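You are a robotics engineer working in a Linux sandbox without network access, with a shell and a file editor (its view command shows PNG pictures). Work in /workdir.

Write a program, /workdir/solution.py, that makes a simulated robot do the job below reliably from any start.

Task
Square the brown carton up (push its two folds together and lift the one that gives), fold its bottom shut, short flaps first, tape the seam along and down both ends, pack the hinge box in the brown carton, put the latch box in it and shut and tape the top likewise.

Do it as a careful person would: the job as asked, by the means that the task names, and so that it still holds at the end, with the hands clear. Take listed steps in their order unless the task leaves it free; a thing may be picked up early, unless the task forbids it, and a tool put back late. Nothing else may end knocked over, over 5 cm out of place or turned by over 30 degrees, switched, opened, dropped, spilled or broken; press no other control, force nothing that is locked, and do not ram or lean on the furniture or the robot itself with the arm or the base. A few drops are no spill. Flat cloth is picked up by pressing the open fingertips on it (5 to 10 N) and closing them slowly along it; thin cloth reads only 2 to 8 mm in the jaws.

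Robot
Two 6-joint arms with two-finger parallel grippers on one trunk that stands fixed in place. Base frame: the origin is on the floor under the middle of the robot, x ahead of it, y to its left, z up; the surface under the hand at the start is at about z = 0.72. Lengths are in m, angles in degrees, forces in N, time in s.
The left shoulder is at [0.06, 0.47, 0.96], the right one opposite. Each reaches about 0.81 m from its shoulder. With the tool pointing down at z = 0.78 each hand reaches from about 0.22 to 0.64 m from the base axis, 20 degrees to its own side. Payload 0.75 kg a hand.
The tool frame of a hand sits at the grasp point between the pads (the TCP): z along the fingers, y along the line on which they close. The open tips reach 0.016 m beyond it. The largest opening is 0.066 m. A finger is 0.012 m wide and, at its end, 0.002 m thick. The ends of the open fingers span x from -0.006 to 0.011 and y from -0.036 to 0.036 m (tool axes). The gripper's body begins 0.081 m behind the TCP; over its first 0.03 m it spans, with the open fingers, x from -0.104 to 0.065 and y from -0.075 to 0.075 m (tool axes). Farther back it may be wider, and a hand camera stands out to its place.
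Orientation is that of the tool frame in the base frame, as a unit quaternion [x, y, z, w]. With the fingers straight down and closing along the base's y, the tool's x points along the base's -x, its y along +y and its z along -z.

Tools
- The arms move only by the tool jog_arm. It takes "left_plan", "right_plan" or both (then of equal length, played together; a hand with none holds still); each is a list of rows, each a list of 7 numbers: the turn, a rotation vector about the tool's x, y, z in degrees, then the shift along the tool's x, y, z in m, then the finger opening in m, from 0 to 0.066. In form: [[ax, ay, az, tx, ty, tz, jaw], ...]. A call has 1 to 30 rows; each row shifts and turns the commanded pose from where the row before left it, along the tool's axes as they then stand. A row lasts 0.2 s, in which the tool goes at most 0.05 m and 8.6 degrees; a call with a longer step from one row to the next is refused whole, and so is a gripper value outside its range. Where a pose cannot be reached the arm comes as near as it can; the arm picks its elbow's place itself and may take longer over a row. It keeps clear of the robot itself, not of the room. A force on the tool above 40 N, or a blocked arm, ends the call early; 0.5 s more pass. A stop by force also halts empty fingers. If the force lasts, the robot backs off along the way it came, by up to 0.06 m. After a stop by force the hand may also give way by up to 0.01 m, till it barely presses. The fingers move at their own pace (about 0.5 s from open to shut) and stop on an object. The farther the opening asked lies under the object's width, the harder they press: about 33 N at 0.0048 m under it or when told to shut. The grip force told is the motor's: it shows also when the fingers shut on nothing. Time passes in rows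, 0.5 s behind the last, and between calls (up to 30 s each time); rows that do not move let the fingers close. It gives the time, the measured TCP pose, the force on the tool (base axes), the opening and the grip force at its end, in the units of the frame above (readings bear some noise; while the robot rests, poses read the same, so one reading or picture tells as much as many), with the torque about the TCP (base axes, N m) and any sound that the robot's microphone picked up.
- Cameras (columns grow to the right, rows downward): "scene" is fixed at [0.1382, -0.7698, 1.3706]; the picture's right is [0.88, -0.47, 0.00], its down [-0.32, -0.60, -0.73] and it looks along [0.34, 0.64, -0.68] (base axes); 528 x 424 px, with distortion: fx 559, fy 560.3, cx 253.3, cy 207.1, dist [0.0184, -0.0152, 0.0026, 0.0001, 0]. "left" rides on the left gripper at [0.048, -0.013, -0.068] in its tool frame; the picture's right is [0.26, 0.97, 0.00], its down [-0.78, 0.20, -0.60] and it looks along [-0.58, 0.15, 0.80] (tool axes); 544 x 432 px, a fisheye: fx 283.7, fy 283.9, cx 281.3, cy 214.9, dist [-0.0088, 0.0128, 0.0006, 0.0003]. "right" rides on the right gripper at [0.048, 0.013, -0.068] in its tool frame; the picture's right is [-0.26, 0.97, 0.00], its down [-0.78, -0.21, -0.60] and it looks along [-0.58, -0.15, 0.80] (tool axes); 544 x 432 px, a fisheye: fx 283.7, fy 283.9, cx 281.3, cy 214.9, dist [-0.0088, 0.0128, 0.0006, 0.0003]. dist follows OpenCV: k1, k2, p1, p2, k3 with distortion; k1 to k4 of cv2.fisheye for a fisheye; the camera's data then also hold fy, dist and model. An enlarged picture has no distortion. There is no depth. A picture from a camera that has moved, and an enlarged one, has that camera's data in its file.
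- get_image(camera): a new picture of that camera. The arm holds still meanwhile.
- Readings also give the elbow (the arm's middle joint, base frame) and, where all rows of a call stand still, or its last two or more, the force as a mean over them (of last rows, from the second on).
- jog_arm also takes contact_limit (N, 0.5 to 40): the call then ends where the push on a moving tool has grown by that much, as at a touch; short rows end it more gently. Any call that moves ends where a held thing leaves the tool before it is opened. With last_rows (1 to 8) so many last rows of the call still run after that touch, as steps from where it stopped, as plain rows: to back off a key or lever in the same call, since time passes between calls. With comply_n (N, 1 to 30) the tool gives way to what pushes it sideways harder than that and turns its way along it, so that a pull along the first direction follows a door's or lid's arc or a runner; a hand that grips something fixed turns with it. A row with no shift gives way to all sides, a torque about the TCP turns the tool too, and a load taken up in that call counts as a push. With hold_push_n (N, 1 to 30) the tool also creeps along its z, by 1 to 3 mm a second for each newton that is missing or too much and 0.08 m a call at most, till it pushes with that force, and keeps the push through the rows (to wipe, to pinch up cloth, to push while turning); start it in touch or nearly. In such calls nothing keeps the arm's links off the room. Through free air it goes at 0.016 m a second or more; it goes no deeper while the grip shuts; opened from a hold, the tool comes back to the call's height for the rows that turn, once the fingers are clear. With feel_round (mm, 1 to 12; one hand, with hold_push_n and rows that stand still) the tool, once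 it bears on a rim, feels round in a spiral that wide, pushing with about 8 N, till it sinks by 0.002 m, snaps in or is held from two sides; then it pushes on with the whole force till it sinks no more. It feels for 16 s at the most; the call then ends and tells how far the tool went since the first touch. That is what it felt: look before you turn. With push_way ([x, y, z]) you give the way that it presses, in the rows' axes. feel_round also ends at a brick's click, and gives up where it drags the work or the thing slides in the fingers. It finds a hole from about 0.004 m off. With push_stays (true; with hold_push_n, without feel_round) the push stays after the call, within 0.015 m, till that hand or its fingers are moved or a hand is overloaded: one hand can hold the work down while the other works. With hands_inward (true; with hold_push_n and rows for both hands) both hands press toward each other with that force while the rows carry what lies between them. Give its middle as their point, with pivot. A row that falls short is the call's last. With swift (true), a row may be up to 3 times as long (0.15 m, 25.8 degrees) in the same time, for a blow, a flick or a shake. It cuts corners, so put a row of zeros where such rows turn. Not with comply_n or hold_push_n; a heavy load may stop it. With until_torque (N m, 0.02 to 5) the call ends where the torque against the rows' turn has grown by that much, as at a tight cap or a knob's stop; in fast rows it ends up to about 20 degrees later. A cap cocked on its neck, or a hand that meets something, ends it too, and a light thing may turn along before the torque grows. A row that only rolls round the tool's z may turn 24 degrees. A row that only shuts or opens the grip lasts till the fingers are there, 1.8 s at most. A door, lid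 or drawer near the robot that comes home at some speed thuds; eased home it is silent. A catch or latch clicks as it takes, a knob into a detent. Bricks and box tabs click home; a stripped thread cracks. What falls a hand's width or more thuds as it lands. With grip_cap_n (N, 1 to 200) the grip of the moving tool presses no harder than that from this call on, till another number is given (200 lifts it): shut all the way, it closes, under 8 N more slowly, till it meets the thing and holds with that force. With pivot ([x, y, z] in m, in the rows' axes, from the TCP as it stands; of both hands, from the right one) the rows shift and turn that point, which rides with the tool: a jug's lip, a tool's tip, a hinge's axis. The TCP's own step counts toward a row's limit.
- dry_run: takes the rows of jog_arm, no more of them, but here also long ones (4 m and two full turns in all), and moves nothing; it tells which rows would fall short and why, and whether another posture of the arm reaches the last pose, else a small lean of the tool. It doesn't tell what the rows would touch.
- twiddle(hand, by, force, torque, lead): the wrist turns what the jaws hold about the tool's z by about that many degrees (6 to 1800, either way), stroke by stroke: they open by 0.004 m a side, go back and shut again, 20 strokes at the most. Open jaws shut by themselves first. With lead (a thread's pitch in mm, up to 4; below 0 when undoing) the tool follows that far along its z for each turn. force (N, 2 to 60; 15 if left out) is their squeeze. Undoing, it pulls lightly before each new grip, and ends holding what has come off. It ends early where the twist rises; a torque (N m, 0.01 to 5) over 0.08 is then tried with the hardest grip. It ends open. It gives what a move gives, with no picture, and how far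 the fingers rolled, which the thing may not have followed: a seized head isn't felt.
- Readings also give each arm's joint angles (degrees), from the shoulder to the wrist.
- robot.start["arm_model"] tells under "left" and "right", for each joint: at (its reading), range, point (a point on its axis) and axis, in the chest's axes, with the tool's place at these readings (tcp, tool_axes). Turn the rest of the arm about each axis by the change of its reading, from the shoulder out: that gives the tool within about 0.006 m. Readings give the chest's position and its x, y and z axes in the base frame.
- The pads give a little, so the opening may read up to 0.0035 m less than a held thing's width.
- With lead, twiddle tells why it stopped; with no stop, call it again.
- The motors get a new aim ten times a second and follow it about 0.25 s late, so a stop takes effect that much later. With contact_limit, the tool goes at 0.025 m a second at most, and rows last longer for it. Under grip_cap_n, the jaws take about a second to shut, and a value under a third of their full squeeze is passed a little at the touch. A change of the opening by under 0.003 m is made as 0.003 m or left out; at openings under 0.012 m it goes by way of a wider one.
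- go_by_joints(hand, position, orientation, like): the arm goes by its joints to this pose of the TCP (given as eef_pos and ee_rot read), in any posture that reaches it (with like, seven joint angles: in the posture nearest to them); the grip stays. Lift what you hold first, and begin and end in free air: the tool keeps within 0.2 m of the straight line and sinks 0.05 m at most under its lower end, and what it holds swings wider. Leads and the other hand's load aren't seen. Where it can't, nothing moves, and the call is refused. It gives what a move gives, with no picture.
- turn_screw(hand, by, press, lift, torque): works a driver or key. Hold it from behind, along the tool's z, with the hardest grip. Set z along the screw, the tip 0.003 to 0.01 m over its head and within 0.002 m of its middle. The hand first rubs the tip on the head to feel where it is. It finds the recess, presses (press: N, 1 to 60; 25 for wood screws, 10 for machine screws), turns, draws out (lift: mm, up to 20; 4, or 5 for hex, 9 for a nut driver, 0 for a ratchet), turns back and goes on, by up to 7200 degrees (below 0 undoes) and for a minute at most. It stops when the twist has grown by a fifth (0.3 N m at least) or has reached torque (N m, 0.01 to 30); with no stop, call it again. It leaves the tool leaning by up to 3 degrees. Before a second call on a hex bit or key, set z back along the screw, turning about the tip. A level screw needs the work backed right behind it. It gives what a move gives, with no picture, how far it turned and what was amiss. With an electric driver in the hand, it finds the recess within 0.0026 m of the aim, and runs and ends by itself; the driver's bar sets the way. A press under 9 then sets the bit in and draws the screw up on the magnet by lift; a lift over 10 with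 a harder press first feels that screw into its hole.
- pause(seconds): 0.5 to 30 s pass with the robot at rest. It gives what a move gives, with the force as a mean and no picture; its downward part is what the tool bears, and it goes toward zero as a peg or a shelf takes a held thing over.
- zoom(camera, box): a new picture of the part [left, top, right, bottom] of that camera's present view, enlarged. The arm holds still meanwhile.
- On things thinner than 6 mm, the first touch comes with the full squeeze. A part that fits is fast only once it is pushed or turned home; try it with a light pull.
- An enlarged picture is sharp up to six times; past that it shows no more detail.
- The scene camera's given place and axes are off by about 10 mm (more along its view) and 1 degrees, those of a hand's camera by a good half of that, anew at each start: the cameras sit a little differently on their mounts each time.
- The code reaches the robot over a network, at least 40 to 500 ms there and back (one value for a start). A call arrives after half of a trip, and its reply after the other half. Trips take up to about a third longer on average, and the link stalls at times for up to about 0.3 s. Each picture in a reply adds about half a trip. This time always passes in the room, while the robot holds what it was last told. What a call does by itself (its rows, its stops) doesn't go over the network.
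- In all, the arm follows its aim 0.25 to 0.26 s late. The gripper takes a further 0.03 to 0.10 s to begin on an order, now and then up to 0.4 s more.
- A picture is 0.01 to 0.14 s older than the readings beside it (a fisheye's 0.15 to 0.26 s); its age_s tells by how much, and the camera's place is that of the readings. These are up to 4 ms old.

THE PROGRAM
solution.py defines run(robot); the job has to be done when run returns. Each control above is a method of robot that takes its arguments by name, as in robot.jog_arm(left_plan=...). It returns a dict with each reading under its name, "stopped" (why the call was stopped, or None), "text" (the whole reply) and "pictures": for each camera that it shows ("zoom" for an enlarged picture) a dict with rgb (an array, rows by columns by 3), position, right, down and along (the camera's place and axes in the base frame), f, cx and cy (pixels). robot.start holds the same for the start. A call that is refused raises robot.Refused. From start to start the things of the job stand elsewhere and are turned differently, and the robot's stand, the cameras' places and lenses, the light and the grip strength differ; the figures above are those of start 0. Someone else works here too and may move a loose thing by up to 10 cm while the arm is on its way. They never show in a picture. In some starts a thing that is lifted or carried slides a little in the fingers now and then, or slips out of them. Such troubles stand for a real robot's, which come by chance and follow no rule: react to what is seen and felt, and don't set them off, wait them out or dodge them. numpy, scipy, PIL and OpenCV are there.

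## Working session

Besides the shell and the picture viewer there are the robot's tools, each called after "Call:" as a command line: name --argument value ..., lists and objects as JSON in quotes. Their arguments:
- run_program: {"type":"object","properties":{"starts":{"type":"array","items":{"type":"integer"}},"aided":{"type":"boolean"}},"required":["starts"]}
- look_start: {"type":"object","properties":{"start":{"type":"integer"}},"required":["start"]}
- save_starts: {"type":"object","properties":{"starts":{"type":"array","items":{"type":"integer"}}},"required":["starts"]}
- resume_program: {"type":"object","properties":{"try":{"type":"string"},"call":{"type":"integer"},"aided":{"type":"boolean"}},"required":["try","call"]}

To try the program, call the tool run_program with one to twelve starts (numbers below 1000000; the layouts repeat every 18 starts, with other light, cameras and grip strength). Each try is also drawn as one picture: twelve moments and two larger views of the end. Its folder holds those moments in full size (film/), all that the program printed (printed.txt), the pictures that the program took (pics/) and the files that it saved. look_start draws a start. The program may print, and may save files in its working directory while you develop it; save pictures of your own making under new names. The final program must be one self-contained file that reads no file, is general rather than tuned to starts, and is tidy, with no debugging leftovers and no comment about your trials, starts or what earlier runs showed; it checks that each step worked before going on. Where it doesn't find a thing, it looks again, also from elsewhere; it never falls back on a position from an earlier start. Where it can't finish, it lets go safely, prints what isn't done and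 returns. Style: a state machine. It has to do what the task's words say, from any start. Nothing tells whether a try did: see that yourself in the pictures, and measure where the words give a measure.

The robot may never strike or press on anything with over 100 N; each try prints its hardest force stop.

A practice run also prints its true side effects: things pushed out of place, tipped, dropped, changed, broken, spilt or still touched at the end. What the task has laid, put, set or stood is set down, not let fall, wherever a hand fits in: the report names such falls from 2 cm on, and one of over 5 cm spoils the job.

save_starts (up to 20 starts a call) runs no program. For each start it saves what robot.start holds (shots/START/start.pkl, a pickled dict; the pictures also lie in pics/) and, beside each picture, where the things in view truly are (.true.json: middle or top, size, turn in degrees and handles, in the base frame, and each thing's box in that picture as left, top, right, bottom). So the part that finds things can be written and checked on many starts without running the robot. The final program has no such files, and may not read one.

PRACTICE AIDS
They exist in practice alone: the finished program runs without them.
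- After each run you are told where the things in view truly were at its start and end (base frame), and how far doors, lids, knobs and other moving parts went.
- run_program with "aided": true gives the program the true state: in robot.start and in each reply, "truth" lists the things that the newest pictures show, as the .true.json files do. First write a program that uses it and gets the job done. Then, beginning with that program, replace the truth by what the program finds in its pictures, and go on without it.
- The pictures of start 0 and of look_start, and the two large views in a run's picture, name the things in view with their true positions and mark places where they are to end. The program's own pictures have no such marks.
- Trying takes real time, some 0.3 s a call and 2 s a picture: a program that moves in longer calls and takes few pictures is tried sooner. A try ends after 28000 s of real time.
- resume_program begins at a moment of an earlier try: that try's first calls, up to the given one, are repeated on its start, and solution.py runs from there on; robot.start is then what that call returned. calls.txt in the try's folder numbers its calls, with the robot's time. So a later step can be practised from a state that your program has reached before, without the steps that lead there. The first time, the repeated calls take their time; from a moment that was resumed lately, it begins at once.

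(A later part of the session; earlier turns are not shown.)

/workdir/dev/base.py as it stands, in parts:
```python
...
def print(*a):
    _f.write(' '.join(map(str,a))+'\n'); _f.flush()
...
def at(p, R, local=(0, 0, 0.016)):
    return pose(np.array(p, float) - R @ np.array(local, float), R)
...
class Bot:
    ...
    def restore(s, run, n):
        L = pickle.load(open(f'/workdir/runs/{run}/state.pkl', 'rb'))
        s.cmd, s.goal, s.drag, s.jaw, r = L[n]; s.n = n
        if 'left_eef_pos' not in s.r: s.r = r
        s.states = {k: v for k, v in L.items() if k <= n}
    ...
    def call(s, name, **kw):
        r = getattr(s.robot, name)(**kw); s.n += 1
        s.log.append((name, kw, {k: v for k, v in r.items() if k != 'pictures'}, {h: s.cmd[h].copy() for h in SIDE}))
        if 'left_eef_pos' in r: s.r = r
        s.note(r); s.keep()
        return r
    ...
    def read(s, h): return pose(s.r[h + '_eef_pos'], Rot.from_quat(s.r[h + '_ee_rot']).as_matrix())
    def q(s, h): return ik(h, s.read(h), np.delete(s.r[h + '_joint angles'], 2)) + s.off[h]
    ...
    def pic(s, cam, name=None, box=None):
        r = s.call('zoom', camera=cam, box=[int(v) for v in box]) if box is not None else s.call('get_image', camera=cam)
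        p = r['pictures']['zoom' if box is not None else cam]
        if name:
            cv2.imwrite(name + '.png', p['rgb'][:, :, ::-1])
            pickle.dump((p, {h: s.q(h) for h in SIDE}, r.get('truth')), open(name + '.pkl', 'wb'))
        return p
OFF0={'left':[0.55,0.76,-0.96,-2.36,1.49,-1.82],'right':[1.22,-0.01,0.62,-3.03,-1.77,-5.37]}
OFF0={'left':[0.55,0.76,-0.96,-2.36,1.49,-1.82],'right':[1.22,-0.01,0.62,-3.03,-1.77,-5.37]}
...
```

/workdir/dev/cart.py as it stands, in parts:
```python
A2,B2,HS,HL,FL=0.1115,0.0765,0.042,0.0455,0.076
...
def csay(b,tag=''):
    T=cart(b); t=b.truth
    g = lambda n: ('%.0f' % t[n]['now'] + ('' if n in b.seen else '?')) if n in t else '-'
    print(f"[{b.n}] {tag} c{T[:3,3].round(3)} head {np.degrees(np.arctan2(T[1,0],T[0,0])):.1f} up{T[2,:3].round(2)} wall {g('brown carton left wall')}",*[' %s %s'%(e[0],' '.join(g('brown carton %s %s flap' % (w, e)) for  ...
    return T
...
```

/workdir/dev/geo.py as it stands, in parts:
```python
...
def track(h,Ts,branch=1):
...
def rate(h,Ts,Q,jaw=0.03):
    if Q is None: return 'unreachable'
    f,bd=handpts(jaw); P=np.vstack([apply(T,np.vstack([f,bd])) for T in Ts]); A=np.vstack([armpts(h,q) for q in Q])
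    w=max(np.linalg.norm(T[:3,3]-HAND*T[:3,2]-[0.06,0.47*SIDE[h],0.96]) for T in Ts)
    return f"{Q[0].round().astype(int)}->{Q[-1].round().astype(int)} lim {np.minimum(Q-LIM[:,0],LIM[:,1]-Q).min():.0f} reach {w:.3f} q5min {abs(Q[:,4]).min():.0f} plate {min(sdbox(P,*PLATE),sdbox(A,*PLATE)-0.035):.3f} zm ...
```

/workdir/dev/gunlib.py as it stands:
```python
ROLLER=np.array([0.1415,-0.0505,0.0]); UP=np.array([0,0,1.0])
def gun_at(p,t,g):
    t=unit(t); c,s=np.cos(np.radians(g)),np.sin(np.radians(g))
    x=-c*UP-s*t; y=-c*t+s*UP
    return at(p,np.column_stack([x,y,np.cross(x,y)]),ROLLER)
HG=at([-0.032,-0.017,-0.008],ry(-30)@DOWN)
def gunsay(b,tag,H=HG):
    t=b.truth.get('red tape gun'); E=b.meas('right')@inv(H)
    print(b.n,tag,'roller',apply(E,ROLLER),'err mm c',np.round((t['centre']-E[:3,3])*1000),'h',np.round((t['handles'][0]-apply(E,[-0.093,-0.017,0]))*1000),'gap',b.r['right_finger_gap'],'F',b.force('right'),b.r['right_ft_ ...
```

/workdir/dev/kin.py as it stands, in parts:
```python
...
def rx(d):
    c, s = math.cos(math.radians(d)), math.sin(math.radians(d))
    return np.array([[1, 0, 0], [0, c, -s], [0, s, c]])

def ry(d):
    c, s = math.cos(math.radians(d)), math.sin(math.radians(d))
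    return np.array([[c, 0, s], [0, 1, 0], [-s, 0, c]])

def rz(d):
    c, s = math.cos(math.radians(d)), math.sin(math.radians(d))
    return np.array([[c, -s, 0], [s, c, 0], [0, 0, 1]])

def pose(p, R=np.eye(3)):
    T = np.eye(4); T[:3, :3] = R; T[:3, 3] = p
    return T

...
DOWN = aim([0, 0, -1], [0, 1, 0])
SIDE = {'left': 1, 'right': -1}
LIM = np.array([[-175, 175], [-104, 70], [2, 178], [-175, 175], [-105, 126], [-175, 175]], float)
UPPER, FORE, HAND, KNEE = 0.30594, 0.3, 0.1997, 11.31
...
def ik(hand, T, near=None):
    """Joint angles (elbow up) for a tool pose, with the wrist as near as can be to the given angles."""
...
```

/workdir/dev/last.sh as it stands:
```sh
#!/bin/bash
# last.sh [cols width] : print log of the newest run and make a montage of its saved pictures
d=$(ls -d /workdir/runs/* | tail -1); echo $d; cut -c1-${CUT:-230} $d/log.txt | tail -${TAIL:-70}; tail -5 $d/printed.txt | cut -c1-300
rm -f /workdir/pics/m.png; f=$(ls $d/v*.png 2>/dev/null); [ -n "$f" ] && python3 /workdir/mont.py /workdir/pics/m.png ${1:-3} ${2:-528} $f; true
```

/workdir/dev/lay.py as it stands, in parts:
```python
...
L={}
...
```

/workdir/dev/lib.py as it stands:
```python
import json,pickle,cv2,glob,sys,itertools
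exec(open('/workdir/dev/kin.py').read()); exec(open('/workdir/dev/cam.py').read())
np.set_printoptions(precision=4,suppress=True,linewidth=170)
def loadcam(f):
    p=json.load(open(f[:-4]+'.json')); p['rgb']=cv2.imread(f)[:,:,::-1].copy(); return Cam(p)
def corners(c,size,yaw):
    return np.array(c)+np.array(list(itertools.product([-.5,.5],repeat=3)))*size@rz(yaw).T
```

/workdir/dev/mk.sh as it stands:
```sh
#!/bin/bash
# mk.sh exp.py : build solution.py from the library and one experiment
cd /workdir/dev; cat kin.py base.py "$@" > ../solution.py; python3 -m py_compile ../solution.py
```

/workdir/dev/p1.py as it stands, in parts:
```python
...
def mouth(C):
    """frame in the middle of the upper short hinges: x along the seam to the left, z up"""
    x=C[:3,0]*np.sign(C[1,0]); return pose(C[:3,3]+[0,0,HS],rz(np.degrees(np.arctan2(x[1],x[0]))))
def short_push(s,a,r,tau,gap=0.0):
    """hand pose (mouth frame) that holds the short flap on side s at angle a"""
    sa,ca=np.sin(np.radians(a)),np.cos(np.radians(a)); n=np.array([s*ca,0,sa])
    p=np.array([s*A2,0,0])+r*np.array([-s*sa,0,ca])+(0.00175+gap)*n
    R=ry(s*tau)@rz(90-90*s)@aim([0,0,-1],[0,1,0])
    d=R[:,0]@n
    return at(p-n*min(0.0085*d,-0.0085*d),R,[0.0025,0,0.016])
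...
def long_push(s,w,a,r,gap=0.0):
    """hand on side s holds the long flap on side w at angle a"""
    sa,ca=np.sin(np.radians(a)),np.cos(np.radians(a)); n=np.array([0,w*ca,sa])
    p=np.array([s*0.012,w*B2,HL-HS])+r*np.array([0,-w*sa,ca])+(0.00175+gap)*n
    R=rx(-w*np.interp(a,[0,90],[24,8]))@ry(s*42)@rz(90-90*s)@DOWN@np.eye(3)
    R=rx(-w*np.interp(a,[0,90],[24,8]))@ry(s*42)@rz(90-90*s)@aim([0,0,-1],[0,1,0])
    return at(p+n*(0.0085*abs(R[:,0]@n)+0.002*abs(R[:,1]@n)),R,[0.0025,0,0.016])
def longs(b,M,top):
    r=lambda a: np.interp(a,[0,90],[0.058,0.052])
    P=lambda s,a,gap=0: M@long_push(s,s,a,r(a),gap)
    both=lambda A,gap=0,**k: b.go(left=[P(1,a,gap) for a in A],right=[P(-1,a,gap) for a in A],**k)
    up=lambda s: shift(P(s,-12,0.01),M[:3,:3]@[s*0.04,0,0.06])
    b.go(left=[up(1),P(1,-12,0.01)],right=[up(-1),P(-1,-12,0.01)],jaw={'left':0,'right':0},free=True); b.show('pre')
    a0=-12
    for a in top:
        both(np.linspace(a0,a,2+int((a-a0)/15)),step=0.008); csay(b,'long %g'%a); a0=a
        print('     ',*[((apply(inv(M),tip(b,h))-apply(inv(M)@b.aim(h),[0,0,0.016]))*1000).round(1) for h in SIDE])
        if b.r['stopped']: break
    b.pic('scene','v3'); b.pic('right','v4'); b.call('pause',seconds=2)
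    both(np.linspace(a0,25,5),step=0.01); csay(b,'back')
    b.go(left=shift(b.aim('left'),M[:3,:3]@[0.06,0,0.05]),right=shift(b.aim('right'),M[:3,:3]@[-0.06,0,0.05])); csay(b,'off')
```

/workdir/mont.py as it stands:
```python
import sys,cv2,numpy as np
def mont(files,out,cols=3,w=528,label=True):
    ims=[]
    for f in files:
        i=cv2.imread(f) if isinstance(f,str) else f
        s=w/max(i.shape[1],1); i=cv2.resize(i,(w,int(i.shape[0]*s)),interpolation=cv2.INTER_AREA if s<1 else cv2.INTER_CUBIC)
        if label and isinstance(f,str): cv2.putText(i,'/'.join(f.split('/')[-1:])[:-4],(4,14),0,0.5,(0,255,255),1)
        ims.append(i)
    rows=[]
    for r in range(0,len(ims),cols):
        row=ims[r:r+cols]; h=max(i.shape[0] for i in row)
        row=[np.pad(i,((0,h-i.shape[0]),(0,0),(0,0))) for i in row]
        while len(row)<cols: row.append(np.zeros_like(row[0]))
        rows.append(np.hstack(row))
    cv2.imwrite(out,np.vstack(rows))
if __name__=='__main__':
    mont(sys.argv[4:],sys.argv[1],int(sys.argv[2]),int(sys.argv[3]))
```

View /workdir/pics/m.png

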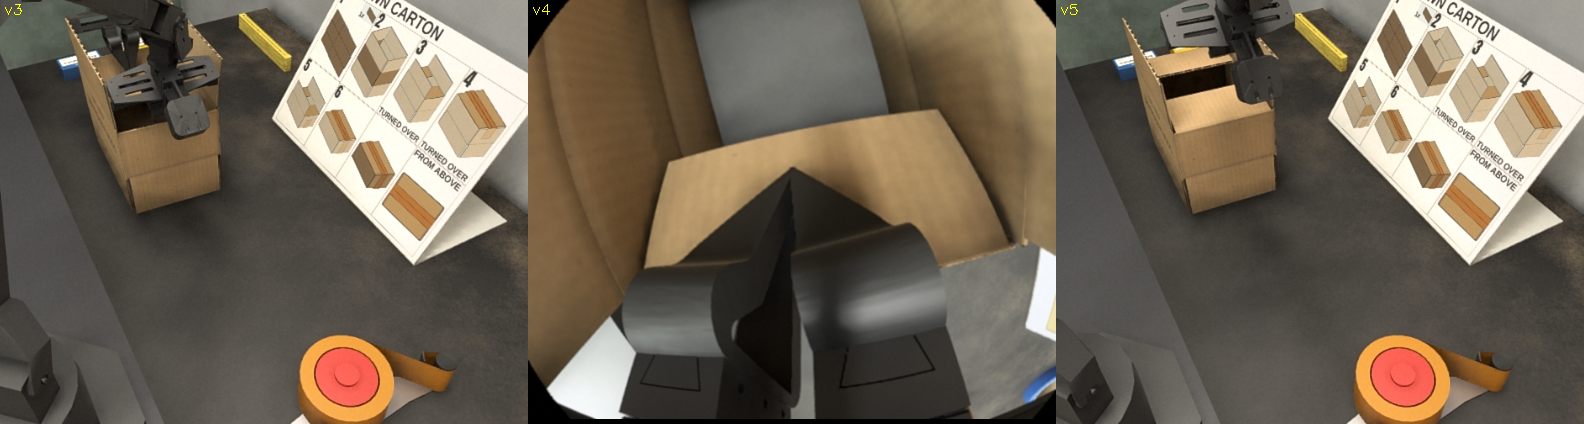

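```bash
cd /workdir/dev; python3 - <<'EOF'
s=open('p1.py').read()
s=s.replace("p=np.array([s*0.012,w*B2,HL-HS])","p=np.array([-s*0.003,w*B2,HL-HS])").replace("    R=rx(-w*np.interp(a,[0,90],[24,8]))@ry(s*42)@rz(90-90*s)@DOWN@np.eye(3)\n","").replace("[24,8]","[30,14]").replace("[0.058,0.052]","[0.062,0.05]")
s=s.replace("    both(np.linspace(a0,25,5),step=0.01); csay(b,'back')","    both(np.linspace(min(a0,90),25,5),step=0.01); csay(b,'back')")
s=s.replace("        if b.r['stopped']: break\n    b.pic('scene','v3'); b.pic('right','v4'); b.call('pause',seconds=2)\n    both(np.linspace(min","        if b.r['stopped']: return\n    b.pic('scene','v3'); b.pic('right','v4'); b.call('pause',seconds=2)\n    both(np.linspace(min")
open('p1.py','w').write(s)
EOF
cat > x1.py <<'EOF'
def run(robot):
    b=Bot(robot,OFF0); b.restore('038_start0',83); b.pic('scene')
    longs(b,mouth(csay(b,'standing')),(10,25,40,55,70,85,100,110)); b.pic('scene','v5'); csay(b)
EOF
./mk.sh cart.py p1.py x1.py
```

```text
(no output)
```

Call:
resume_program --try "038_start0" --call 83 --aided true

```text
start 0: the program ran to its end; ended at 185 s after 16 calls; force stops 0; side effects: none; picture: runs/039_start0/film.png
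truly, at the start (base frame, m): brown carton middle [0.32, -0.135, 0.722], turned -90.0 degrees; hinge box middle [0.394, 0.201, 0.734], turned -170.0 degrees; brown carton inside top [0.28, -0.135, 0.798], turned -90.0 degrees; latch box middle [0.444, 0.1, 0.737], turned 175.0 degrees; brown carton left wall middle [0.32, -0.1, 0.728], turned to 2.0 degrees (shut 90.0, open 0.0); brown carton left top flap middle [0.4, -0.1, 0.728], turned to 0.0 degrees (shut 90.0, open 0.0); brown carton left bottom flap middle [0.24, -0.1, 0.728], turned to 0.0 degrees (shut 90.0, open 0.0); brown carton front top flap middle [0.404, -0.135, 0.722], turned to 0.0 degrees (shut 90.0, open 0.0); brown carton front bottom flap middle [0.236, -0.135, 0.722], turned to 0.0 degrees (shut 90.0, open 0.0); brown carton back wall middle [0.32, -0.285, 0.731], turned to 178.0 degrees (shut 90.0, open 0.0); brown carton back top flap middle [0.404, -0.285, 0.731], turned to 0.0 degrees (shut 90.0, open 0.0); brown carton back bottom flap middle [0.236, -0.285, 0.731], turned to 0.0 degrees (shut 90.0, open 0.0); brown carton right wall middle [0.32, -0.32, 0.724], turned to 2.0 degrees (shut 90.0, open 0.0); brown carton right top flap middle [0.4, -0.32, 0.724], turned to -0.0 degrees (shut 90.0, open 0.0); brown carton right bottom flap middle [0.24, -0.32, 0.724], turned to -0.0 degrees (shut 90.0, open 0.0); leaflet middle [0.699, -0.21, 0.853], turned -90.0 degrees
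truly, at the end (base frame, m): brown carton middle [0.28, -0.009, 0.841], turned -96.0 degrees; hinge box middle [0.33, 0.357, 0.734], turned -180.0 degrees; brown carton inside top [0.357, -0.017, 0.881], turned -96.0 degrees; latch box middle [0.468, 0.355, 0.737], turned -180.0 degrees; brown carton back bottom flap middle [0.403, -0.024, 0.911], turned to 51.3 degrees (shut 90.0, open 0.0); brown carton front bottom flap middle [0.31, -0.012, 0.911], turned to 50.8 degrees (shut 90.0, open 0.0); brown carton right bottom flap middle [0.35, -0.092, 0.885], turned to 87.8 degrees (shut 90.0, open 0.0); brown carton left bottom flap middle [0.363, 0.055, 0.885], turned to 87.7 degrees (shut 90.0, open 0.0); brown carton back wall middle [0.433, -0.027, 0.841], turned to 91.0 degrees (shut 90.0, open 0.0); brown carton left wall middle [0.368, 0.093, 0.841], turned to 89.0 degrees (shut 90.0, open 0.0); brown carton right wall middle [0.346, -0.129, 0.841], turned to 89.0 degrees (shut 90.0, open 0.0); brown carton front top flap middle [0.28, -0.009, 0.758], turned to -0.2 degrees (shut 90.0, open 0.0); brown carton left top flap middle [0.368, 0.093, 0.762], turned to 0.0 degrees (shut 90.0, open 0.0); brown carton back top flap middle [0.432, -0.027, 0.758], turned to 1.0 degrees (shut 90.0, open 0.0); brown carton right top flap middle [0.345, -0.129, 0.762], turned to -0.0 degrees (shut 90.0, open 0.0); leaflet middle [0.699, -0.21, 0.853], turned -90.0 degrees
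truly, parts that move: brown carton left wall turns from 90 (shut) to 0 (open) degrees: 2 at the start, 2 to 91.3 on the way, 89 at the end; brown carton left top flap turns from 90 (shut) to 0 (open) degrees: 0 at the start, 0 to 0 on the way, 0 at the end; brown carton left bottom flap turns from 90 (shut) to 0 (open) degrees: 0 at the start, 0 to 143 on the way, 87.7 at the end; brown carton front top flap turns from 90 (shut) to 0 (open) degrees: 0 at the start, -1.4 to 2 on the way, -0.2 at the end; brown carton front bottom flap turns from 90 (shut) to 0 (open) degrees: 0 at the start, -2.4 to 90.3 on the way, 50.8 at the end; brown carton back wall turns from 90 (shut) to 0 (open) degrees: 178 at the start, 88.7 to 178 on the way, 91 at the end; brown carton back top flap turns from 90 (shut) to 0 (open) degrees: 0 at the start, -0.2 to 2.3 on the way, 1 at the end; brown carton back bottom flap turns from 90 (shut) to 0 (open) degrees: 0 at the start, -8.1 to 90.3 on the way, 51.3 at the end
```

```bash
cd /workdir/dev; ./last.sh 3 528
```

```text
/workdir/runs/039_start0
[84] standing c[ 0.355 -0.016  0.841] head 86.9 up[-0. -0. -1.] wall 87  b 84 84 -2 -8  t 0 -0 2 -0 FL [ 3. -3. -4.] FR [ 3.  4. -4.]  ['taken']
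!! limit left [ 39.  -3. 100. -36.   8. 108.] [ 70.   8. 117.  39.  53. 179.]
[85] pre l p[0.2476 0.004  0.9519] d[ 2.   4.  -1.2] dr[ 0.4 -0.1 -0.2] F[-2.3  9.1  1.5] T[0.26, 0.05, 0.15] gap 0.0 g 25.3 q[ 70.   8. 116. -34.   8. 176.] 
[85] pre r p[ 0.4627 -0.0317  0.9513] d[-0.7 -0.6 -1.8] dr[-0.2  0.2  0.4] F[-15.2 -10.6   0.3] T[-0.18, 0.12, 0.2] gap 0.0 g 23.7 q[ 33.  48.  50.  50.  81. 129.] 
!! limit left [ 65.   8. 111. -36.   8. 140.] [ 70.  10. 115.   1.   9. 179.]
[86] long 10 c[ 0.352 -0.016  0.841] head 84.4 up[-0.  0. -1.] wall 91  b 84 84 6 2  t 0 -0 1 0 FL [-8. 10. -0.] FR [19.  9. -0.]  
      [-2.4  5.5 -1.4] [-2.3 -6.6  0. ]
[87] long 25 c[ 0.356 -0.019  0.841] head 84.0 up[ 0. -0. -1.] wall 91  b 84 84 13 16  t 0 -0 1 0 FL [-11.  11.   3.] FR [19.  8.  1.]  
      [-5.5  8.8  2. ] [-4.4 -9.4  2.9]
[88] long 40 c[ 0.355 -0.02   0.841] head 84.3 up[-0.  0. -1.] wall 90  b 85 85 27 26  t 0 -0 0 0 FL [-11.   8.   4.] FR [18.  7.  2.]  
      [-6.4  8.3  5. ] [ -5.2 -12.    7.8]
[89] long 55 c[ 0.355 -0.02   0.841] head 84.2 up[-0.  0. -1.] wall 90  b 86 86 40 39  t 0 -0 0 0 FL [-10.   7.   5.] FR [15.  6.  3.]  
      [-6.9  8.2  7.9] [ -3.7 -11.4  10.4]
[90] long 70 c[ 0.355 -0.02   0.841] head 84.2 up[-0.  0. -1.] wall 90  b 87 88 56 54  t 0 -0 0 0 FL [-10.   8.   6.] FR [15.  6.  2.]  
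      [-6.9  6.9  7.1] [-0.8 -8.5 11.2]
[91] long 85 c[ 0.356 -0.02   0.841] head 84.1 up[-0.  0. -1.] wall 90  b 88 88 70 69  t 0 -0 0 1 FL [-7.  5.  7.] FR [11.  4.  4.]  
      [-6.7  3.3  9.7] [-0.1 -5.1 12.7]
[92] long 100 c[ 0.356 -0.019  0.841] head 84.1 up[-0. -0. -1.] wall 90  b 90 90 85 89  t 0 -0 0 1 FL [ 0. -3.  8.] FR [1. 0. 8.]  
      [-6.4  0.2 10.2] [ 1.1 -1.7  7.7]
[93] long 110 c[ 0.358 -0.019  0.841] head 84.2 up[-0.  0. -1.] wall 90  b 90 90 90 90  t 0 -0 -1 2 FL [ 2. -2. 11.] FR [-1. -6. 16.]  
      [-4.8 -2.8 14.1] [ 2.1 -2.5 14.9]
[97] back c[ 0.357 -0.018  0.841] head 83.9 up[-0.  0. -1.] wall 89  b 88 88 51 51  t 0? -0 -0 1 FL [ 6. -9. -4.] FR [-13.  -9.  -1.]  
[98] off c[ 0.357 -0.018  0.841] head 83.9 up[-0.  0. -1.] wall 89  b 88 88 51 51  t 0? -0 -0 1 FL [  6. -10.  -2.] FR [12.  8.  0.]  
[99]  c[ 0.357 -0.018  0.841] head 83.9 up[-0. -0. -1.] wall 89  b 88 88 51 51  t 0 -0 -0 1 FL [  6. -10.  -2.] FR [12.  8.  0.]  
```

View /workdir/pics/m.png

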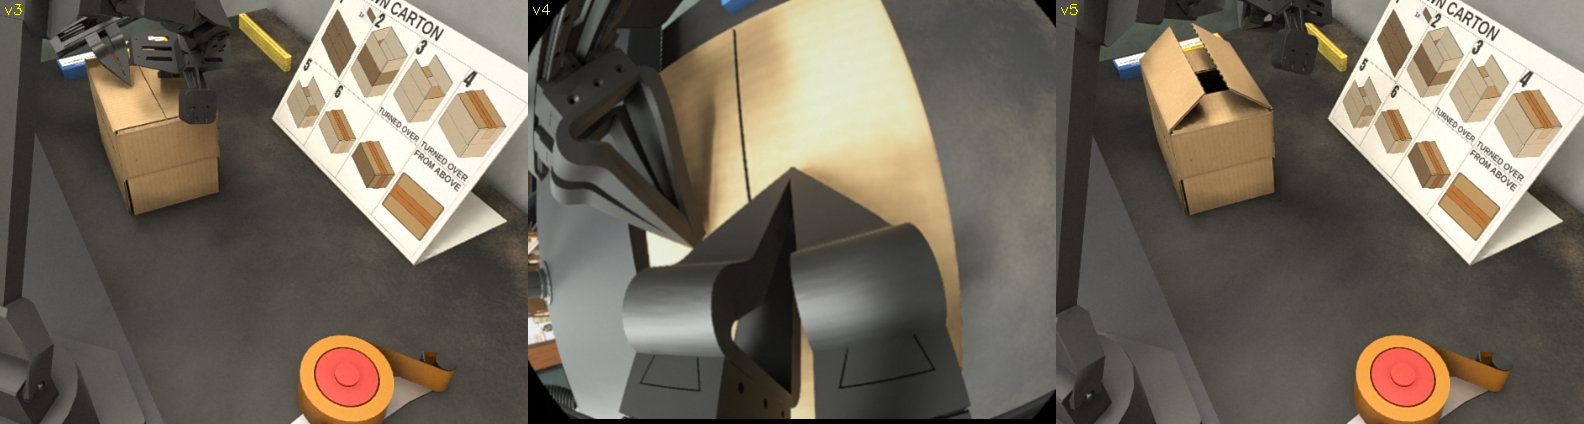

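```bash
cd /workdir/dev; cat > x2.py <<'EOF'
from geo import *
exec(open('p1.py').read()); exec(open('gunlib.py').read())
z0=0.00525; E=0.11325+0.012
def gunpath():
    return [gun_at([x,0,z],[1,0,0],g)@HG for x,z,g in ((-E-0.02,-0.04,-35),(-E,-0.04,-35),(-E,0,-20),(-0.11,0.017,0),(-0.05,0.017,10),(0.03,0.017,20),(0.11,0.017,35),(E,0,55),(E,-0.04,62),(E,-0.04,35))]
def marg(h,Ts):
    best=-99
    for br in (1,-1):
        Q=track(h,Ts,br)
        if Q is None: return -99
        w=max(np.linalg.norm(T[:3,3]-HAND*T[:3,2]-[0.06,0.47*SIDE[h],0.96]) for T in Ts)
        m=min(np.minimum(Q-LIM[:,0],LIM[:,1]-Q).min(),(0.606-w)*1000,60-np.abs(np.diff(Q,axis=0)).max())
        best=max(best,m)
    return best
tau=lambda a: np.interp(a,[0,90,135,170],[45,38,25,15])
for head in (90,105,120,135,150):
  for c in ((0.33,-0.05),(0.33,-0.1),(0.33,-0.15),(0.37,-0.05),(0.37,-0.1),(0.37,-0.15),(0.41,-0.1),(0.41,-0.15)):
    out=[]
    for z in (0.8835,0.811):
        M=pose([*c,z],rz(head))
        r=[marg(h,[M@short_push(s,a,0.045,tau(a)) for a in range(0,166,20)]) for h,s in SIDE.items()]
        r+=[marg(h,[M@long_push(s,s*w,a,0.055) for a in range(-12,106,15)]) for w in (1,-1) for h,s in SIDE.items()]
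        r+=[marg('right',[M@T for T in gunpath()])]
        out.append(r)
    print(head,c,np.min(out,0).round())
EOF
python3 x2.py
```

```text
90 (0.33, -0.05) [ 34.  44. -75.  26.  11. -69. -99.]
90 (0.33, -0.1) [ 28.  44. -44.  31. -99. -77. -99.]
90 (0.33, -0.15) [ 20.  41. -25.  34. -99. -25. -99.]
90 (0.37, -0.05) [ 31.  41. -66.  19. -99. -51. -99.]
90 (0.37, -0.1) [ 24.  45. -44.  24. -99.   1. -99.]
90 (0.37, -0.15) [ 15.  48. -28.  28. -99.  16. -99.]
90 (0.41, -0.1) [ 19.  40. -43.  15. -99.  23. -99.]
90 (0.41, -0.15) [  9.  43.   3.  20. -99.  35. -99.]
105 (0.33, -0.05) [ 17.  40.  12.  13.  26.  39. -99.]
105 (0.33, -0.1) [ 12.  44.  12.  20.  19.  33. -99.]
105 (0.33, -0.15) [  8.  47.  11.  25.   2.  25. -99.]
105 (0.37, -0.05) [ 22.  36.  -1. -99.  19.  42. -99.]
105 (0.37, -0.1) [ 16.  40.   3.  11.   9.  38. -99.]
105 (0.37, -0.15) [ 12.  43.   4.  17. -99.  31. -99.]
105 (0.41, -0.1) [ 20.  35.  -5. -99. -99.  42. -99.]
105 (0.41, -0.15) [ 14.  38.  -1. -99. -99.  38. -99.]
120 (0.33, -0.05) [ -0.  35.  33. -99.  35.  42. -99.]
120 (0.33, -0.1) [  3.  39.  24.   2.  23.  36. -18.]
120 (0.33, -0.15) [  5.  42.  10.  16.  14.  30. -74.]
120 (0.37, -0.05) [-16.  30.  32. -99.  31.  38. -99.]
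120 (0.37, -0.1) [ -8.  34.  22. -99.  25.  42. -69.]
120 (0.37, -0.15) [  0.  38.   5. -99.  16.  38. -72.]
120 (0.41, -0.1) [ -3.  29.  21. -99.  18.  37. -66.]
120 (0.41, -0.15) [ -4.  31. -99. -99.   2.  41. -70.]
135 (0.33, -0.05) [ 25.  27.  22. -99. -15.  37. -67.]
135 (0.33, -0.1) [ 26.  31.   2. -99. -21.  41. -73.]
135 (0.33, -0.15) [ 21.  32. -99. -99. -19.  40. -78.]
135 (0.37, -0.05) [ 19.  20.  21. -99.   4.  33. -65.]
135 (0.37, -0.1) [ 21.  24. -99. -99.  -4.  37. -72.]
135 (0.37, -0.15) [ 18.  27. -99. -99.  -9.  40. -77.]
135 (0.41, -0.1) [ 16.  15. -99. -99.   2.  32. -70.]
135 (0.41, -0.15) [ 14.  18. -99. -99.  -3.  35. -76.]
150 (0.33, -0.05) [ 33.  12. -99. -99. -23.  32. -73.]
150 (0.33, -0.1) [ 25.  18. -99. -99. -59.  36. -78.]
150 (0.33, -0.15) [ 15.  19. -99. -99.  22.  39. -81.]
150 (0.37, -0.05) [ 31. -99. -99. -99. -65.  27. -73.]
150 (0.37, -0.1) [ 23. -99. -99. -99. -49.  31. -78.]
150 (0.37, -0.15) [ 12.  10. -99. -99.  16.  35. -81.]
150 (0.41, -0.1) [ 20. -99. -99. -99. -38.  25. -78.]
150 (0.41, -0.15) [  8. -99. -99. -99.   7.  29. -81.]
```

```bash
cd /workdir/dev; cat > x3.py <<'EOF'
exec(open('x2.py').read().split('tau=')[0])
for head,c in ((105,(0.37,-0.12)),(120,(0.37,-0.1)),(150,(0.37,-0.1)),(180,(0.37,-0.05)),(200,(0.37,-0.05))):
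  for z in (0.8835,0.811):
    M=pose([*c,z],rz(head)); print(head,c,z)
    for T in gunpath()[1::2]:
        T=M@T; q=ik('right',T); print('   ',T[:3,3].round(2),None if q is None else q.round())
EOF
python3 x3.py
```

```text
105 (0.37, -0.12) 0.8835
    [ 0.43 -0.37  0.97] [  0. -10. 145. 116.  34.  83.]
    [ 0.4  -0.26  1.08] [  43.  -21.  126.  -56.   30. -113.]
    [ 0.35 -0.06  1.08] [  74.   11.   91.  -65.   67. -110.]
    [0.3  0.12 1.02] None
    [0.31 0.07 1.01] [  83.   47.   49.  -66.   84. -126.]
105 (0.37, -0.12) 0.811
    [ 0.43 -0.37  0.9 ] [  0.   6. 149. 136.  46.  58.]
    [ 0.4  -0.26  1.01] [ 43. -14. 136. -86.  24. -79.]
    [ 0.35 -0.06  1.01] [ 74.  16.  99. -70.  62. -97.]
    [0.3  0.12 0.94] None
    [0.31 0.07 0.94] [  83.   51.   55.  -68.   80. -116.]
120 (0.37, -0.1) 0.8835
    [ 0.49 -0.33  0.97] [  2.   5. 126.  99.  42.  93.]
    [ 0.44 -0.23  1.08] [  35.  -14.  120.  -16.   14. -162.]
    [ 0.33 -0.05  1.08] [  73.    5.   99.  -66.   52. -116.]
    [0.24 0.12 1.02] [  91.   52.   43.  -74.   85. -145.]
    [0.26 0.07 1.01] [  87.   34.   72.  -69.   71. -120.]
120 (0.37, -0.1) 0.811
    [ 0.49 -0.33  0.9 ] [  2.  17. 129. 113.  46.  73.]
    [ 0.44 -0.23  1.01] [  35.   -8.  129. -108.    4.  -70.]
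    [ 0.33 -0.05  1.01] [ 73.  10. 107. -76.  48. -99.]
    [0.24 0.12 0.94] [  91.   56.   49.  -75.   83. -135.]
    [0.26 0.07 0.94] [  87.   39.   77.  -73.   67. -109.]
150 (0.37, -0.1) 0.8835
    [ 0.59 -0.23  0.97] [  7.  35.  78.  73.  65. 114.]
    [ 0.49 -0.18  1.08] [ 23.   4. 100.  59.  38. 107.]
    [ 0.31 -0.07  1.08] [  62.   -9.  117.  -47.   16. -151.]
    [0.15 0.02 1.02] [ 100.   15.  107.  -88.   61. -120.]
    [ 0.19 -0.    1.01] [  91.    6.  116.  -88.   44. -107.]
150 (0.37, -0.1) 0.811
    [ 0.59 -0.23  0.9 ] [  7.  42.  81.  78.  62. 103.]
    [ 0.49 -0.18  1.01] [ 23.   9. 108.  76.  33.  85.]
    [ 0.31 -0.07  1.01] [  62.   -3.  125. -106.   12.  -90.]
    [0.15 0.02 0.94] [ 100.   24.  111.  -95.   61. -107.]
    [ 0.19 -0.    0.94] [  91.   15.  121. -102.   45.  -88.]
180 (0.37, -0.05) 0.8835
    [ 0.63 -0.06  0.97] None
    [ 0.51 -0.06  1.08] [ 28.  33.  56.  57.  66. 105.]
    [ 0.31 -0.06  1.08] [ 48.  -4. 111.  63.  30.  82.]
    [ 0.12 -0.06  1.02] [  96.   -9.  139. -121.   36. -102.]
    [ 0.17 -0.06  1.01] [  78.  -11.  136. -151.   12.  -64.]
180 (0.37, -0.05) 0.811
    [ 0.63 -0.06  0.9 ] None
    [ 0.51 -0.06  1.01] [28. 35. 67. 62. 60. 93.]
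    [ 0.31 -0.06  1.01] [ 48.   1. 120.  89.  27.  53.]
    [ 0.12 -0.06  0.94] [  96.    5.  143. -137.   48.  -81.]
    [ 0.17 -0.06  0.94] [  78.    1.  142. -168.   29.  -47.]
200 (0.37, -0.05) 0.8835
    [0.61 0.03 0.97] None
    [ 0.51 -0.01  1.08] None
    [ 0.32 -0.08  1.08] [ 38.   2. 104.  67.  57.  66.]
    [ 0.13 -0.14  1.02] [ 68. -29. 156. 139.  25. -26.]
    [ 0.18 -0.12  1.01] [ 52. -19. 143.  96.  36.  25.]
200 (0.37, -0.05) 0.811
    [0.61 0.03 0.9 ] None
    [ 0.51 -0.01  1.01] None
    [ 0.32 -0.08  1.01] [ 38.   7. 112.  75.  53.  50.]
    [ 0.13 -0.14  0.94] [ 68. -10. 162. 158.  47. -48.]
    [ 0.18 -0.12  0.94] [ 52.  -5. 150. 120.  42.  -5.]
```

```bash
cd /workdir/dev; cat > x3.py <<'EOF'
exec(open('x2.py').read().split('tau=')[0])
HG=at([-0.030,-0.017,-0.010],ry(-45)@DOWN@rz(180))
from lay import L
for s,d in L.items():
    if 'red tape gun' in d:
        t=d['red tape gun']; T=pose(t['centre'],rz(t['yaw']))@HG; print(s,t['centre'],t['yaw'],ik('right',T).round(), rate('right',[T],track('right',[T]),0.045)[-24:])
for head,c in ((95,(0.36,-0.12)),(105,(0.36,-0.10)),(115,(0.35,-0.08)),(125,(0.35,-0.08)),(150,(0.37,-0.1))):
  for z in (0.8835,0.811):
    M=pose([*c,z],rz(head)); print(head,c,z)
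    for T in gunpath()[1::2]+gunpath()[-2:-1]:
        T=M@T; q=ik('right',T); print('   ',T[:3,3].round(2),None if q is None else q.round(), np.linalg.norm(T[:3,3]-HAND*T[:3,2]-[0.06,-0.47,0.96]).round(3))
EOF
python3 x3.py; grep -h "" ../runs/020_start0/log.txt | cut -c1-250
```

```text
1 [0.385, -0.468, 0.749] 16.0 [-23.  30. 157. 145.  50.  -5.] 0 plate 0.017 zmin 0.735
2 [0.501, -0.4, 0.749] 3.0 [  10.   31.  138. -172.   34.   -2.] 4 plate 0.122 zmin 0.735
3 [0.422, -0.61, 0.749] -9.0 [-36.  30. 147. 152.  42.   3.] 2 plate 0.044 zmin 0.735
5 [0.404, -0.556, 0.749] 10.0 [-39.  30. 148. 129.  43.   3.] 3 plate 0.032 zmin 0.735
6 [0.454, -0.606, 0.749] 10.0 [-40.  32. 133. 116.  37.  18.] 7 plate 0.084 zmin 0.735
11 [0.377, -0.516, 0.749] 36.0 [-43.  30. 142.  93.  44.  11.] 4 plate 0.042 zmin 0.735
12 [0.453, -0.624, 0.749] 22.0 [-46.  35. 123.  89.  41.  31.] 1 plate 0.117 zmin 0.735
13 [0.368, -0.624, 0.749] -2.0 [-53.  30. 149. 128.  44.   1.]  plate -0.007 zmin 0.735
14 [0.502, -0.526, 0.749] 20.0 [-26.  33. 129. 116.  35.  23.] 5 plate 0.132 zmin 0.735
95 (0.36, -0.12) 0.8835
    [ 0.38 -0.38  0.97] [  0. -23. 147.  78.  28. -54.] 0.228
    [ 0.37 -0.26  1.08] [ 49. -19. 116. -38.  53.  59.] 0.37
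    [ 0.35 -0.06  1.08] [ 72.  23.  67. -48.  87.  59.] 0.536
    [0.34 0.13 1.02] None 0.732
    [0.34 0.08 1.01] None 0.656
    [0.34 0.15 0.96] None 0.745
95 (0.36, -0.12) 0.811
    [ 0.38 -0.38  0.9 ] [  0.  -8. 154. 116.  31. -97.] 0.196
    [ 0.37 -0.26  1.01] [ 49. -15. 127. -47.  42.  72.] 0.322
    [ 0.35 -0.06  1.01] [ 72.  24.  78. -50.  78.  69.] 0.505
    [0.34 0.13 0.94] None 0.722
    [0.34 0.08 0.94] None 0.641
    [0.34 0.15 0.89] None 0.742
105 (0.36, -0.1) 0.8835
    [ 0.43 -0.35  0.97] [  1. -10. 136.  78.  35. -59.] 0.282
    [ 0.4  -0.24  1.08] [ 44. -15. 113. -29.  45.  43.] 0.384
    [ 0.34 -0.04  1.08] [ 73.  20.  71. -48.  80.  55.] 0.526
    [0.29 0.15 1.02] None 0.708
    [0.31 0.1  1.01] None 0.636
    [0.29 0.16 0.96] None 0.721
105 (0.36, -0.1) 0.811
    [ 0.43 -0.35  0.9 ] [  1.   2. 141. 103.  35. -90.] 0.256
    [ 0.4  -0.24  1.01] [ 44. -11. 123. -39.  33.  56.] 0.338
    [ 0.34 -0.04  1.01] [ 73.  22.  82. -50.  71.  65.] 0.494
    [0.29 0.15 0.94] None 0.698
    [0.31 0.1  0.94] None 0.621
    [0.29 0.16 0.89] None 0.718
115 (0.35, -0.08) 0.8835
    [ 0.46 -0.31  0.97] [  4.  -0. 125.  74.  41. -60.] 0.331
    [ 0.41 -0.21  1.08] [ 42. -11. 109. -19.  40.  27.] 0.399
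    [ 0.32 -0.03  1.08] [ 75.  17.  76. -47.  73.  50.] 0.513
    [0.24 0.15 1.02] None 0.68
    [0.26 0.1  1.01] None 0.612
    [0.23 0.16 0.96] None 0.691
115 (0.35, -0.08) 0.811
    [ 0.46 -0.31  0.9 ] [  4.  10. 130.  92.  39. -83.] 0.31
    [ 0.41 -0.21  1.01] [ 42.  -7. 120. -27.  27.  37.] 0.355
    [ 0.32 -0.03  1.01] [ 75.  19.  86. -51.  64.  61.] 0.481
    [0.24 0.15 0.94] None 0.67
    [0.26 0.1  0.94] [ 86.  59.  32. -55.  90.  47.] 0.596
    [0.23 0.16 0.89] None 0.688
125 (0.35, -0.08) 0.8835
    [ 0.5  -0.29  0.97] [  5.  10. 111.  68.  50. -58.] 0.391
    [ 0.43 -0.2   1.08] [ 37.  -7. 105.  -2.  37.   3.] 0.414
    [ 0.31 -0.03  1.08] [ 74.  11.  85. -45.  63.  45.] 0.486
    [0.2  0.13 1.02] None 0.629
    [0.23 0.09 1.01] [ 89.  41.  53. -55.  83.  45.] 0.566
    [0.19 0.14 0.96] None 0.638
125 (0.35, -0.08) 0.811
    [ 0.5  -0.29  0.9 ] [  5.  19. 115.  79.  46. -75.] 0.373
    [ 0.43 -0.2   1.01] [ 37.  -4. 116.  -3.  23.   4.] 0.372
    [ 0.31 -0.03  1.01] [ 74.  13.  95. -51.  55.  56.] 0.452
    [0.2  0.13 0.94] None 0.617
    [0.23 0.09 0.94] [ 89.  44.  61. -57.  76.  54.] 0.549
    [0.19 0.14 0.89] None 0.635
150 (0.37, -0.1) 0.8835
    [ 0.59 -0.23  0.97] [  8.  41.  60.  56.  77. -49.] 0.553
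    [ 0.49 -0.17  1.08] [ 26.   9.  86.  31.  50. -47.] 0.482
    [ 0.32 -0.07  1.08] [ 64.  -4. 103. -28.  39.  12.] 0.421
    [0.15 0.03 1.02] [101.  21.  92. -71.  72.  45.] 0.461
    [0.19 0.   1.01] [ 91.  10. 103. -62.  54.  49.] 0.423
    [0.13 0.03 0.96] [103.  31.  92. -76.  75.  51.] 0.461
150 (0.37, -0.1) 0.811
    [ 0.59 -0.23  0.9 ] [  8.  46.  65.  58.  71. -58.] 0.541
    [ 0.49 -0.17  1.01] [ 26.  11.  96.  39.  40. -57.] 0.446
    [ 0.32 -0.07  1.01] [ 64.  -0. 113. -41.  27.  26.] 0.381
    [0.15 0.03 0.94] [101.  28.  97. -75.  69.  56.] 0.445
    [0.19 0.   0.94] [ 91.  17. 109. -71.  49.  64.] 0.4
    [0.13 0.03 0.89] [103.  39.  94. -79.  73.  61.] 0.456
5 0 shut ([0.354, -0.555, 0.749], 9.0, 0, [[0.265, -0.587, 0.749]]) exp [ 0.3549 -0.5561  0.7464] gap 0.0217 32.9 [-0.3 -1.5  6.3] [0.13, 0.05, -0.01] 
7 0 lift ([0.354, -0.556, 0.778], 9.0, 12, [[0.266, -0.588, 0.797]]) exp [ 0.3552 -0.5563  0.7856] gap 0.0218 33.0 [  2.1  -1.7 -12.5] [-0.2, 0.07, -0.03] 
8 0 wait ([0.355, -0.556, 0.779], 9.0, 12, [[0.267, -0.588, 0.798]]) exp [ 0.3562 -0.5565  0.787 ] gap 0.0217 32.9 [  3.   -1.5 -11.6] [-0.19, 0.07, 0.0] 
14 1 shut ([0.355, -0.553, 0.749], 6.0, 0, [[0.264, -0.58, 0.749]]) exp [ 0.353  -0.5532  0.7476] gap 0.0217 32.9 [-3.4  1.3  6.6] [-0.16, -0.33, -0.03] 
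16 1 lift ([0.355, -0.553, 0.776], 7.0, 11, [[0.266, -0.582, 0.794]]) exp [ 0.3532 -0.554   0.785 ] gap 0.0218 32.3 [ -1.4   0.5 -13.4] [-0.21, 0.07, -0.05] 
17 1 wait ([0.357, -0.555, 0.778], 7.0, 11, [[0.268, -0.583, 0.796]]) exp [ 0.3553 -0.5553  0.7871] gap 0.0217 32.6 [  0.9   0.1 -11.1] [-0.17, 0.12, -0.02] 
23 2 shut ([0.357, -0.556, 0.749], 6.0, 0, [[0.266, -0.583, 0.749]]) exp [ 0.3595 -0.5576  0.7503] gap 0.0217 32.6 [-4.7  2.9  2.6] [0.1, -0.21, 0.04] 
25 2 lift ([0.352, -0.555, 0.784], 5.0, 2, [[0.261, -0.581, 0.788]]) exp [ 0.3547 -0.5557  0.7864] gap 0.0217 32.9 [  4.7  -5.4 -12.1] [0.09, 0.03, 0.05] 
26 2 wait ([0.352, -0.555, 0.785], 5.0, 2, [[0.26, -0.58, 0.788]]) exp [ 0.3543 -0.5555  0.7869] gap 0.0217 32.8 [  3.   -4.7 -11. ] [0.0, 0.09, 0.04] 
32 3 shut ([0.357, -0.557, 0.749], 5.0, 0, [[0.265, -0.582, 0.749]]) exp [ 0.3612 -0.5574  0.7494] gap 0.0218 33.0 [-3.6  3.1  3.7] [0.02, -0.22, -0.02] 
34 3 lift ([0.352, -0.556, 0.781], 4.0, 6, [[0.26, -0.58, 0.791]]) exp [ 0.3551 -0.5563  0.7848] gap 0.0218 32.5 [  6.6  -5.6 -12.7] [0.05, 0.03, 0.07] 
35 3 wait ([0.352, -0.556, 0.778], 4.0, 12, [[0.262, -0.579, 0.796]]) exp [ 0.3545 -0.5558  0.7853] gap 0.0218 33.2 [  3.8  -4.8 -12.1] [-0.02, 0.02, 0.05] 
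!! limit right [ -42.    9.  156.  120.   32. -182.] [ -42.   26.  158.  136.   41. -162.]
!! limit right [ -42.   26.  156.  136.   41. -182.] [ -42.   26.  156.  136.   41. -182.]
41 4 shut ([0.356, -0.56, 0.749], 4.0, 0, [[0.264, -0.585, 0.749]]) exp [ 0.3613 -0.5632  0.7516] gap 0.0224 33.1 [-1.3  2.4  6.3] [0.12, 0.06, -0.33] 
!! limit right [ -42.   12.  156.  124.   34. -182.] [ -42.   26.  158.  136.   41. -167.]
43 4 lift ([0.349, -0.557, 0.783], 3.0, 2, [[0.257, -0.579, 0.786]]) exp [ 0.3539 -0.5577  0.7858] gap 0.0217 33.1 [  3.6  -4.8 -16.4] [-0.07, -0.05, 0.01] 
44 4 wait ([0.348, -0.556, 0.783], 3.0, 2, [[0.256, -0.578, 0.787]]) exp [ 0.3531 -0.5568  0.7862] gap 0.0217 33.4 [  3.4  -3.6 -12. ] [-0.12, 0.36, -0.11] 
!! limit right [ -42.   12.  156.  124.   34. -182.] [ -42.   25.  158.  135.   41. -167.]
!! limit right [ -42.   25.  156.  135.   41. -182.] [ -42.   25.  156.  135.   41. -182.]
!! limit right [ -42.    9.  156.  120.   32. -182.] [ -42.   25.  158.  135.   41. -162.]
!! limit right [ -36.    7.  154.  111.   19. -176.] [ -36.   23.  155.  139.   27. -146.]
!! limit right [ -36.   23.  154.  139.   27. -176.] [ -36.   23.  154.  139.   27. -176.]
50 5 shut ([0.356, -0.562, 0.749], 1.0, 0, [[0.263, -0.581, 0.749]]) exp [ 0.3591 -0.563   0.7492] gap 0.0218 33.6 [-6.1  2.2  5.7] [0.1, -0.32, 0.16] 
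!! limit right [ -36.   10.  154.  119.   20. -176.] [ -36.   23.  155.  139.   27. -154.]
52 5 lift ([0.35, -0.559, 0.78], 0.0, 7, [[0.258, -0.576, 0.791]]) exp [ 0.3519 -0.5595  0.7845] gap 0.0218 33.4 [  4.6  -5.3 -12.6] [-0.01, 0.01, 0.01] 
53 5 wait ([0.35, -0.558, 0.78], 0.0, 7, [[0.257, -0.575, 0.792]]) exp [ 0.3511 -0.5587  0.7849] gap 0.0218 33.1 [  2.6  -4.2 -12.4] [-0.05, 0.06, 0.02] 
!! limit right [ -36.   10.  154.  119.   20. -175.] [ -36.   22.  155.  139.   27. -154.]
!! limit right [ -36.   22.  154.  139.   27. -175.] [ -36.   22.  154.  139.   27. -175.]
!! limit right [ -36.    7.  154.  111.   19. -175.] [ -36.   22.  155.  139.   27. -146.]
```

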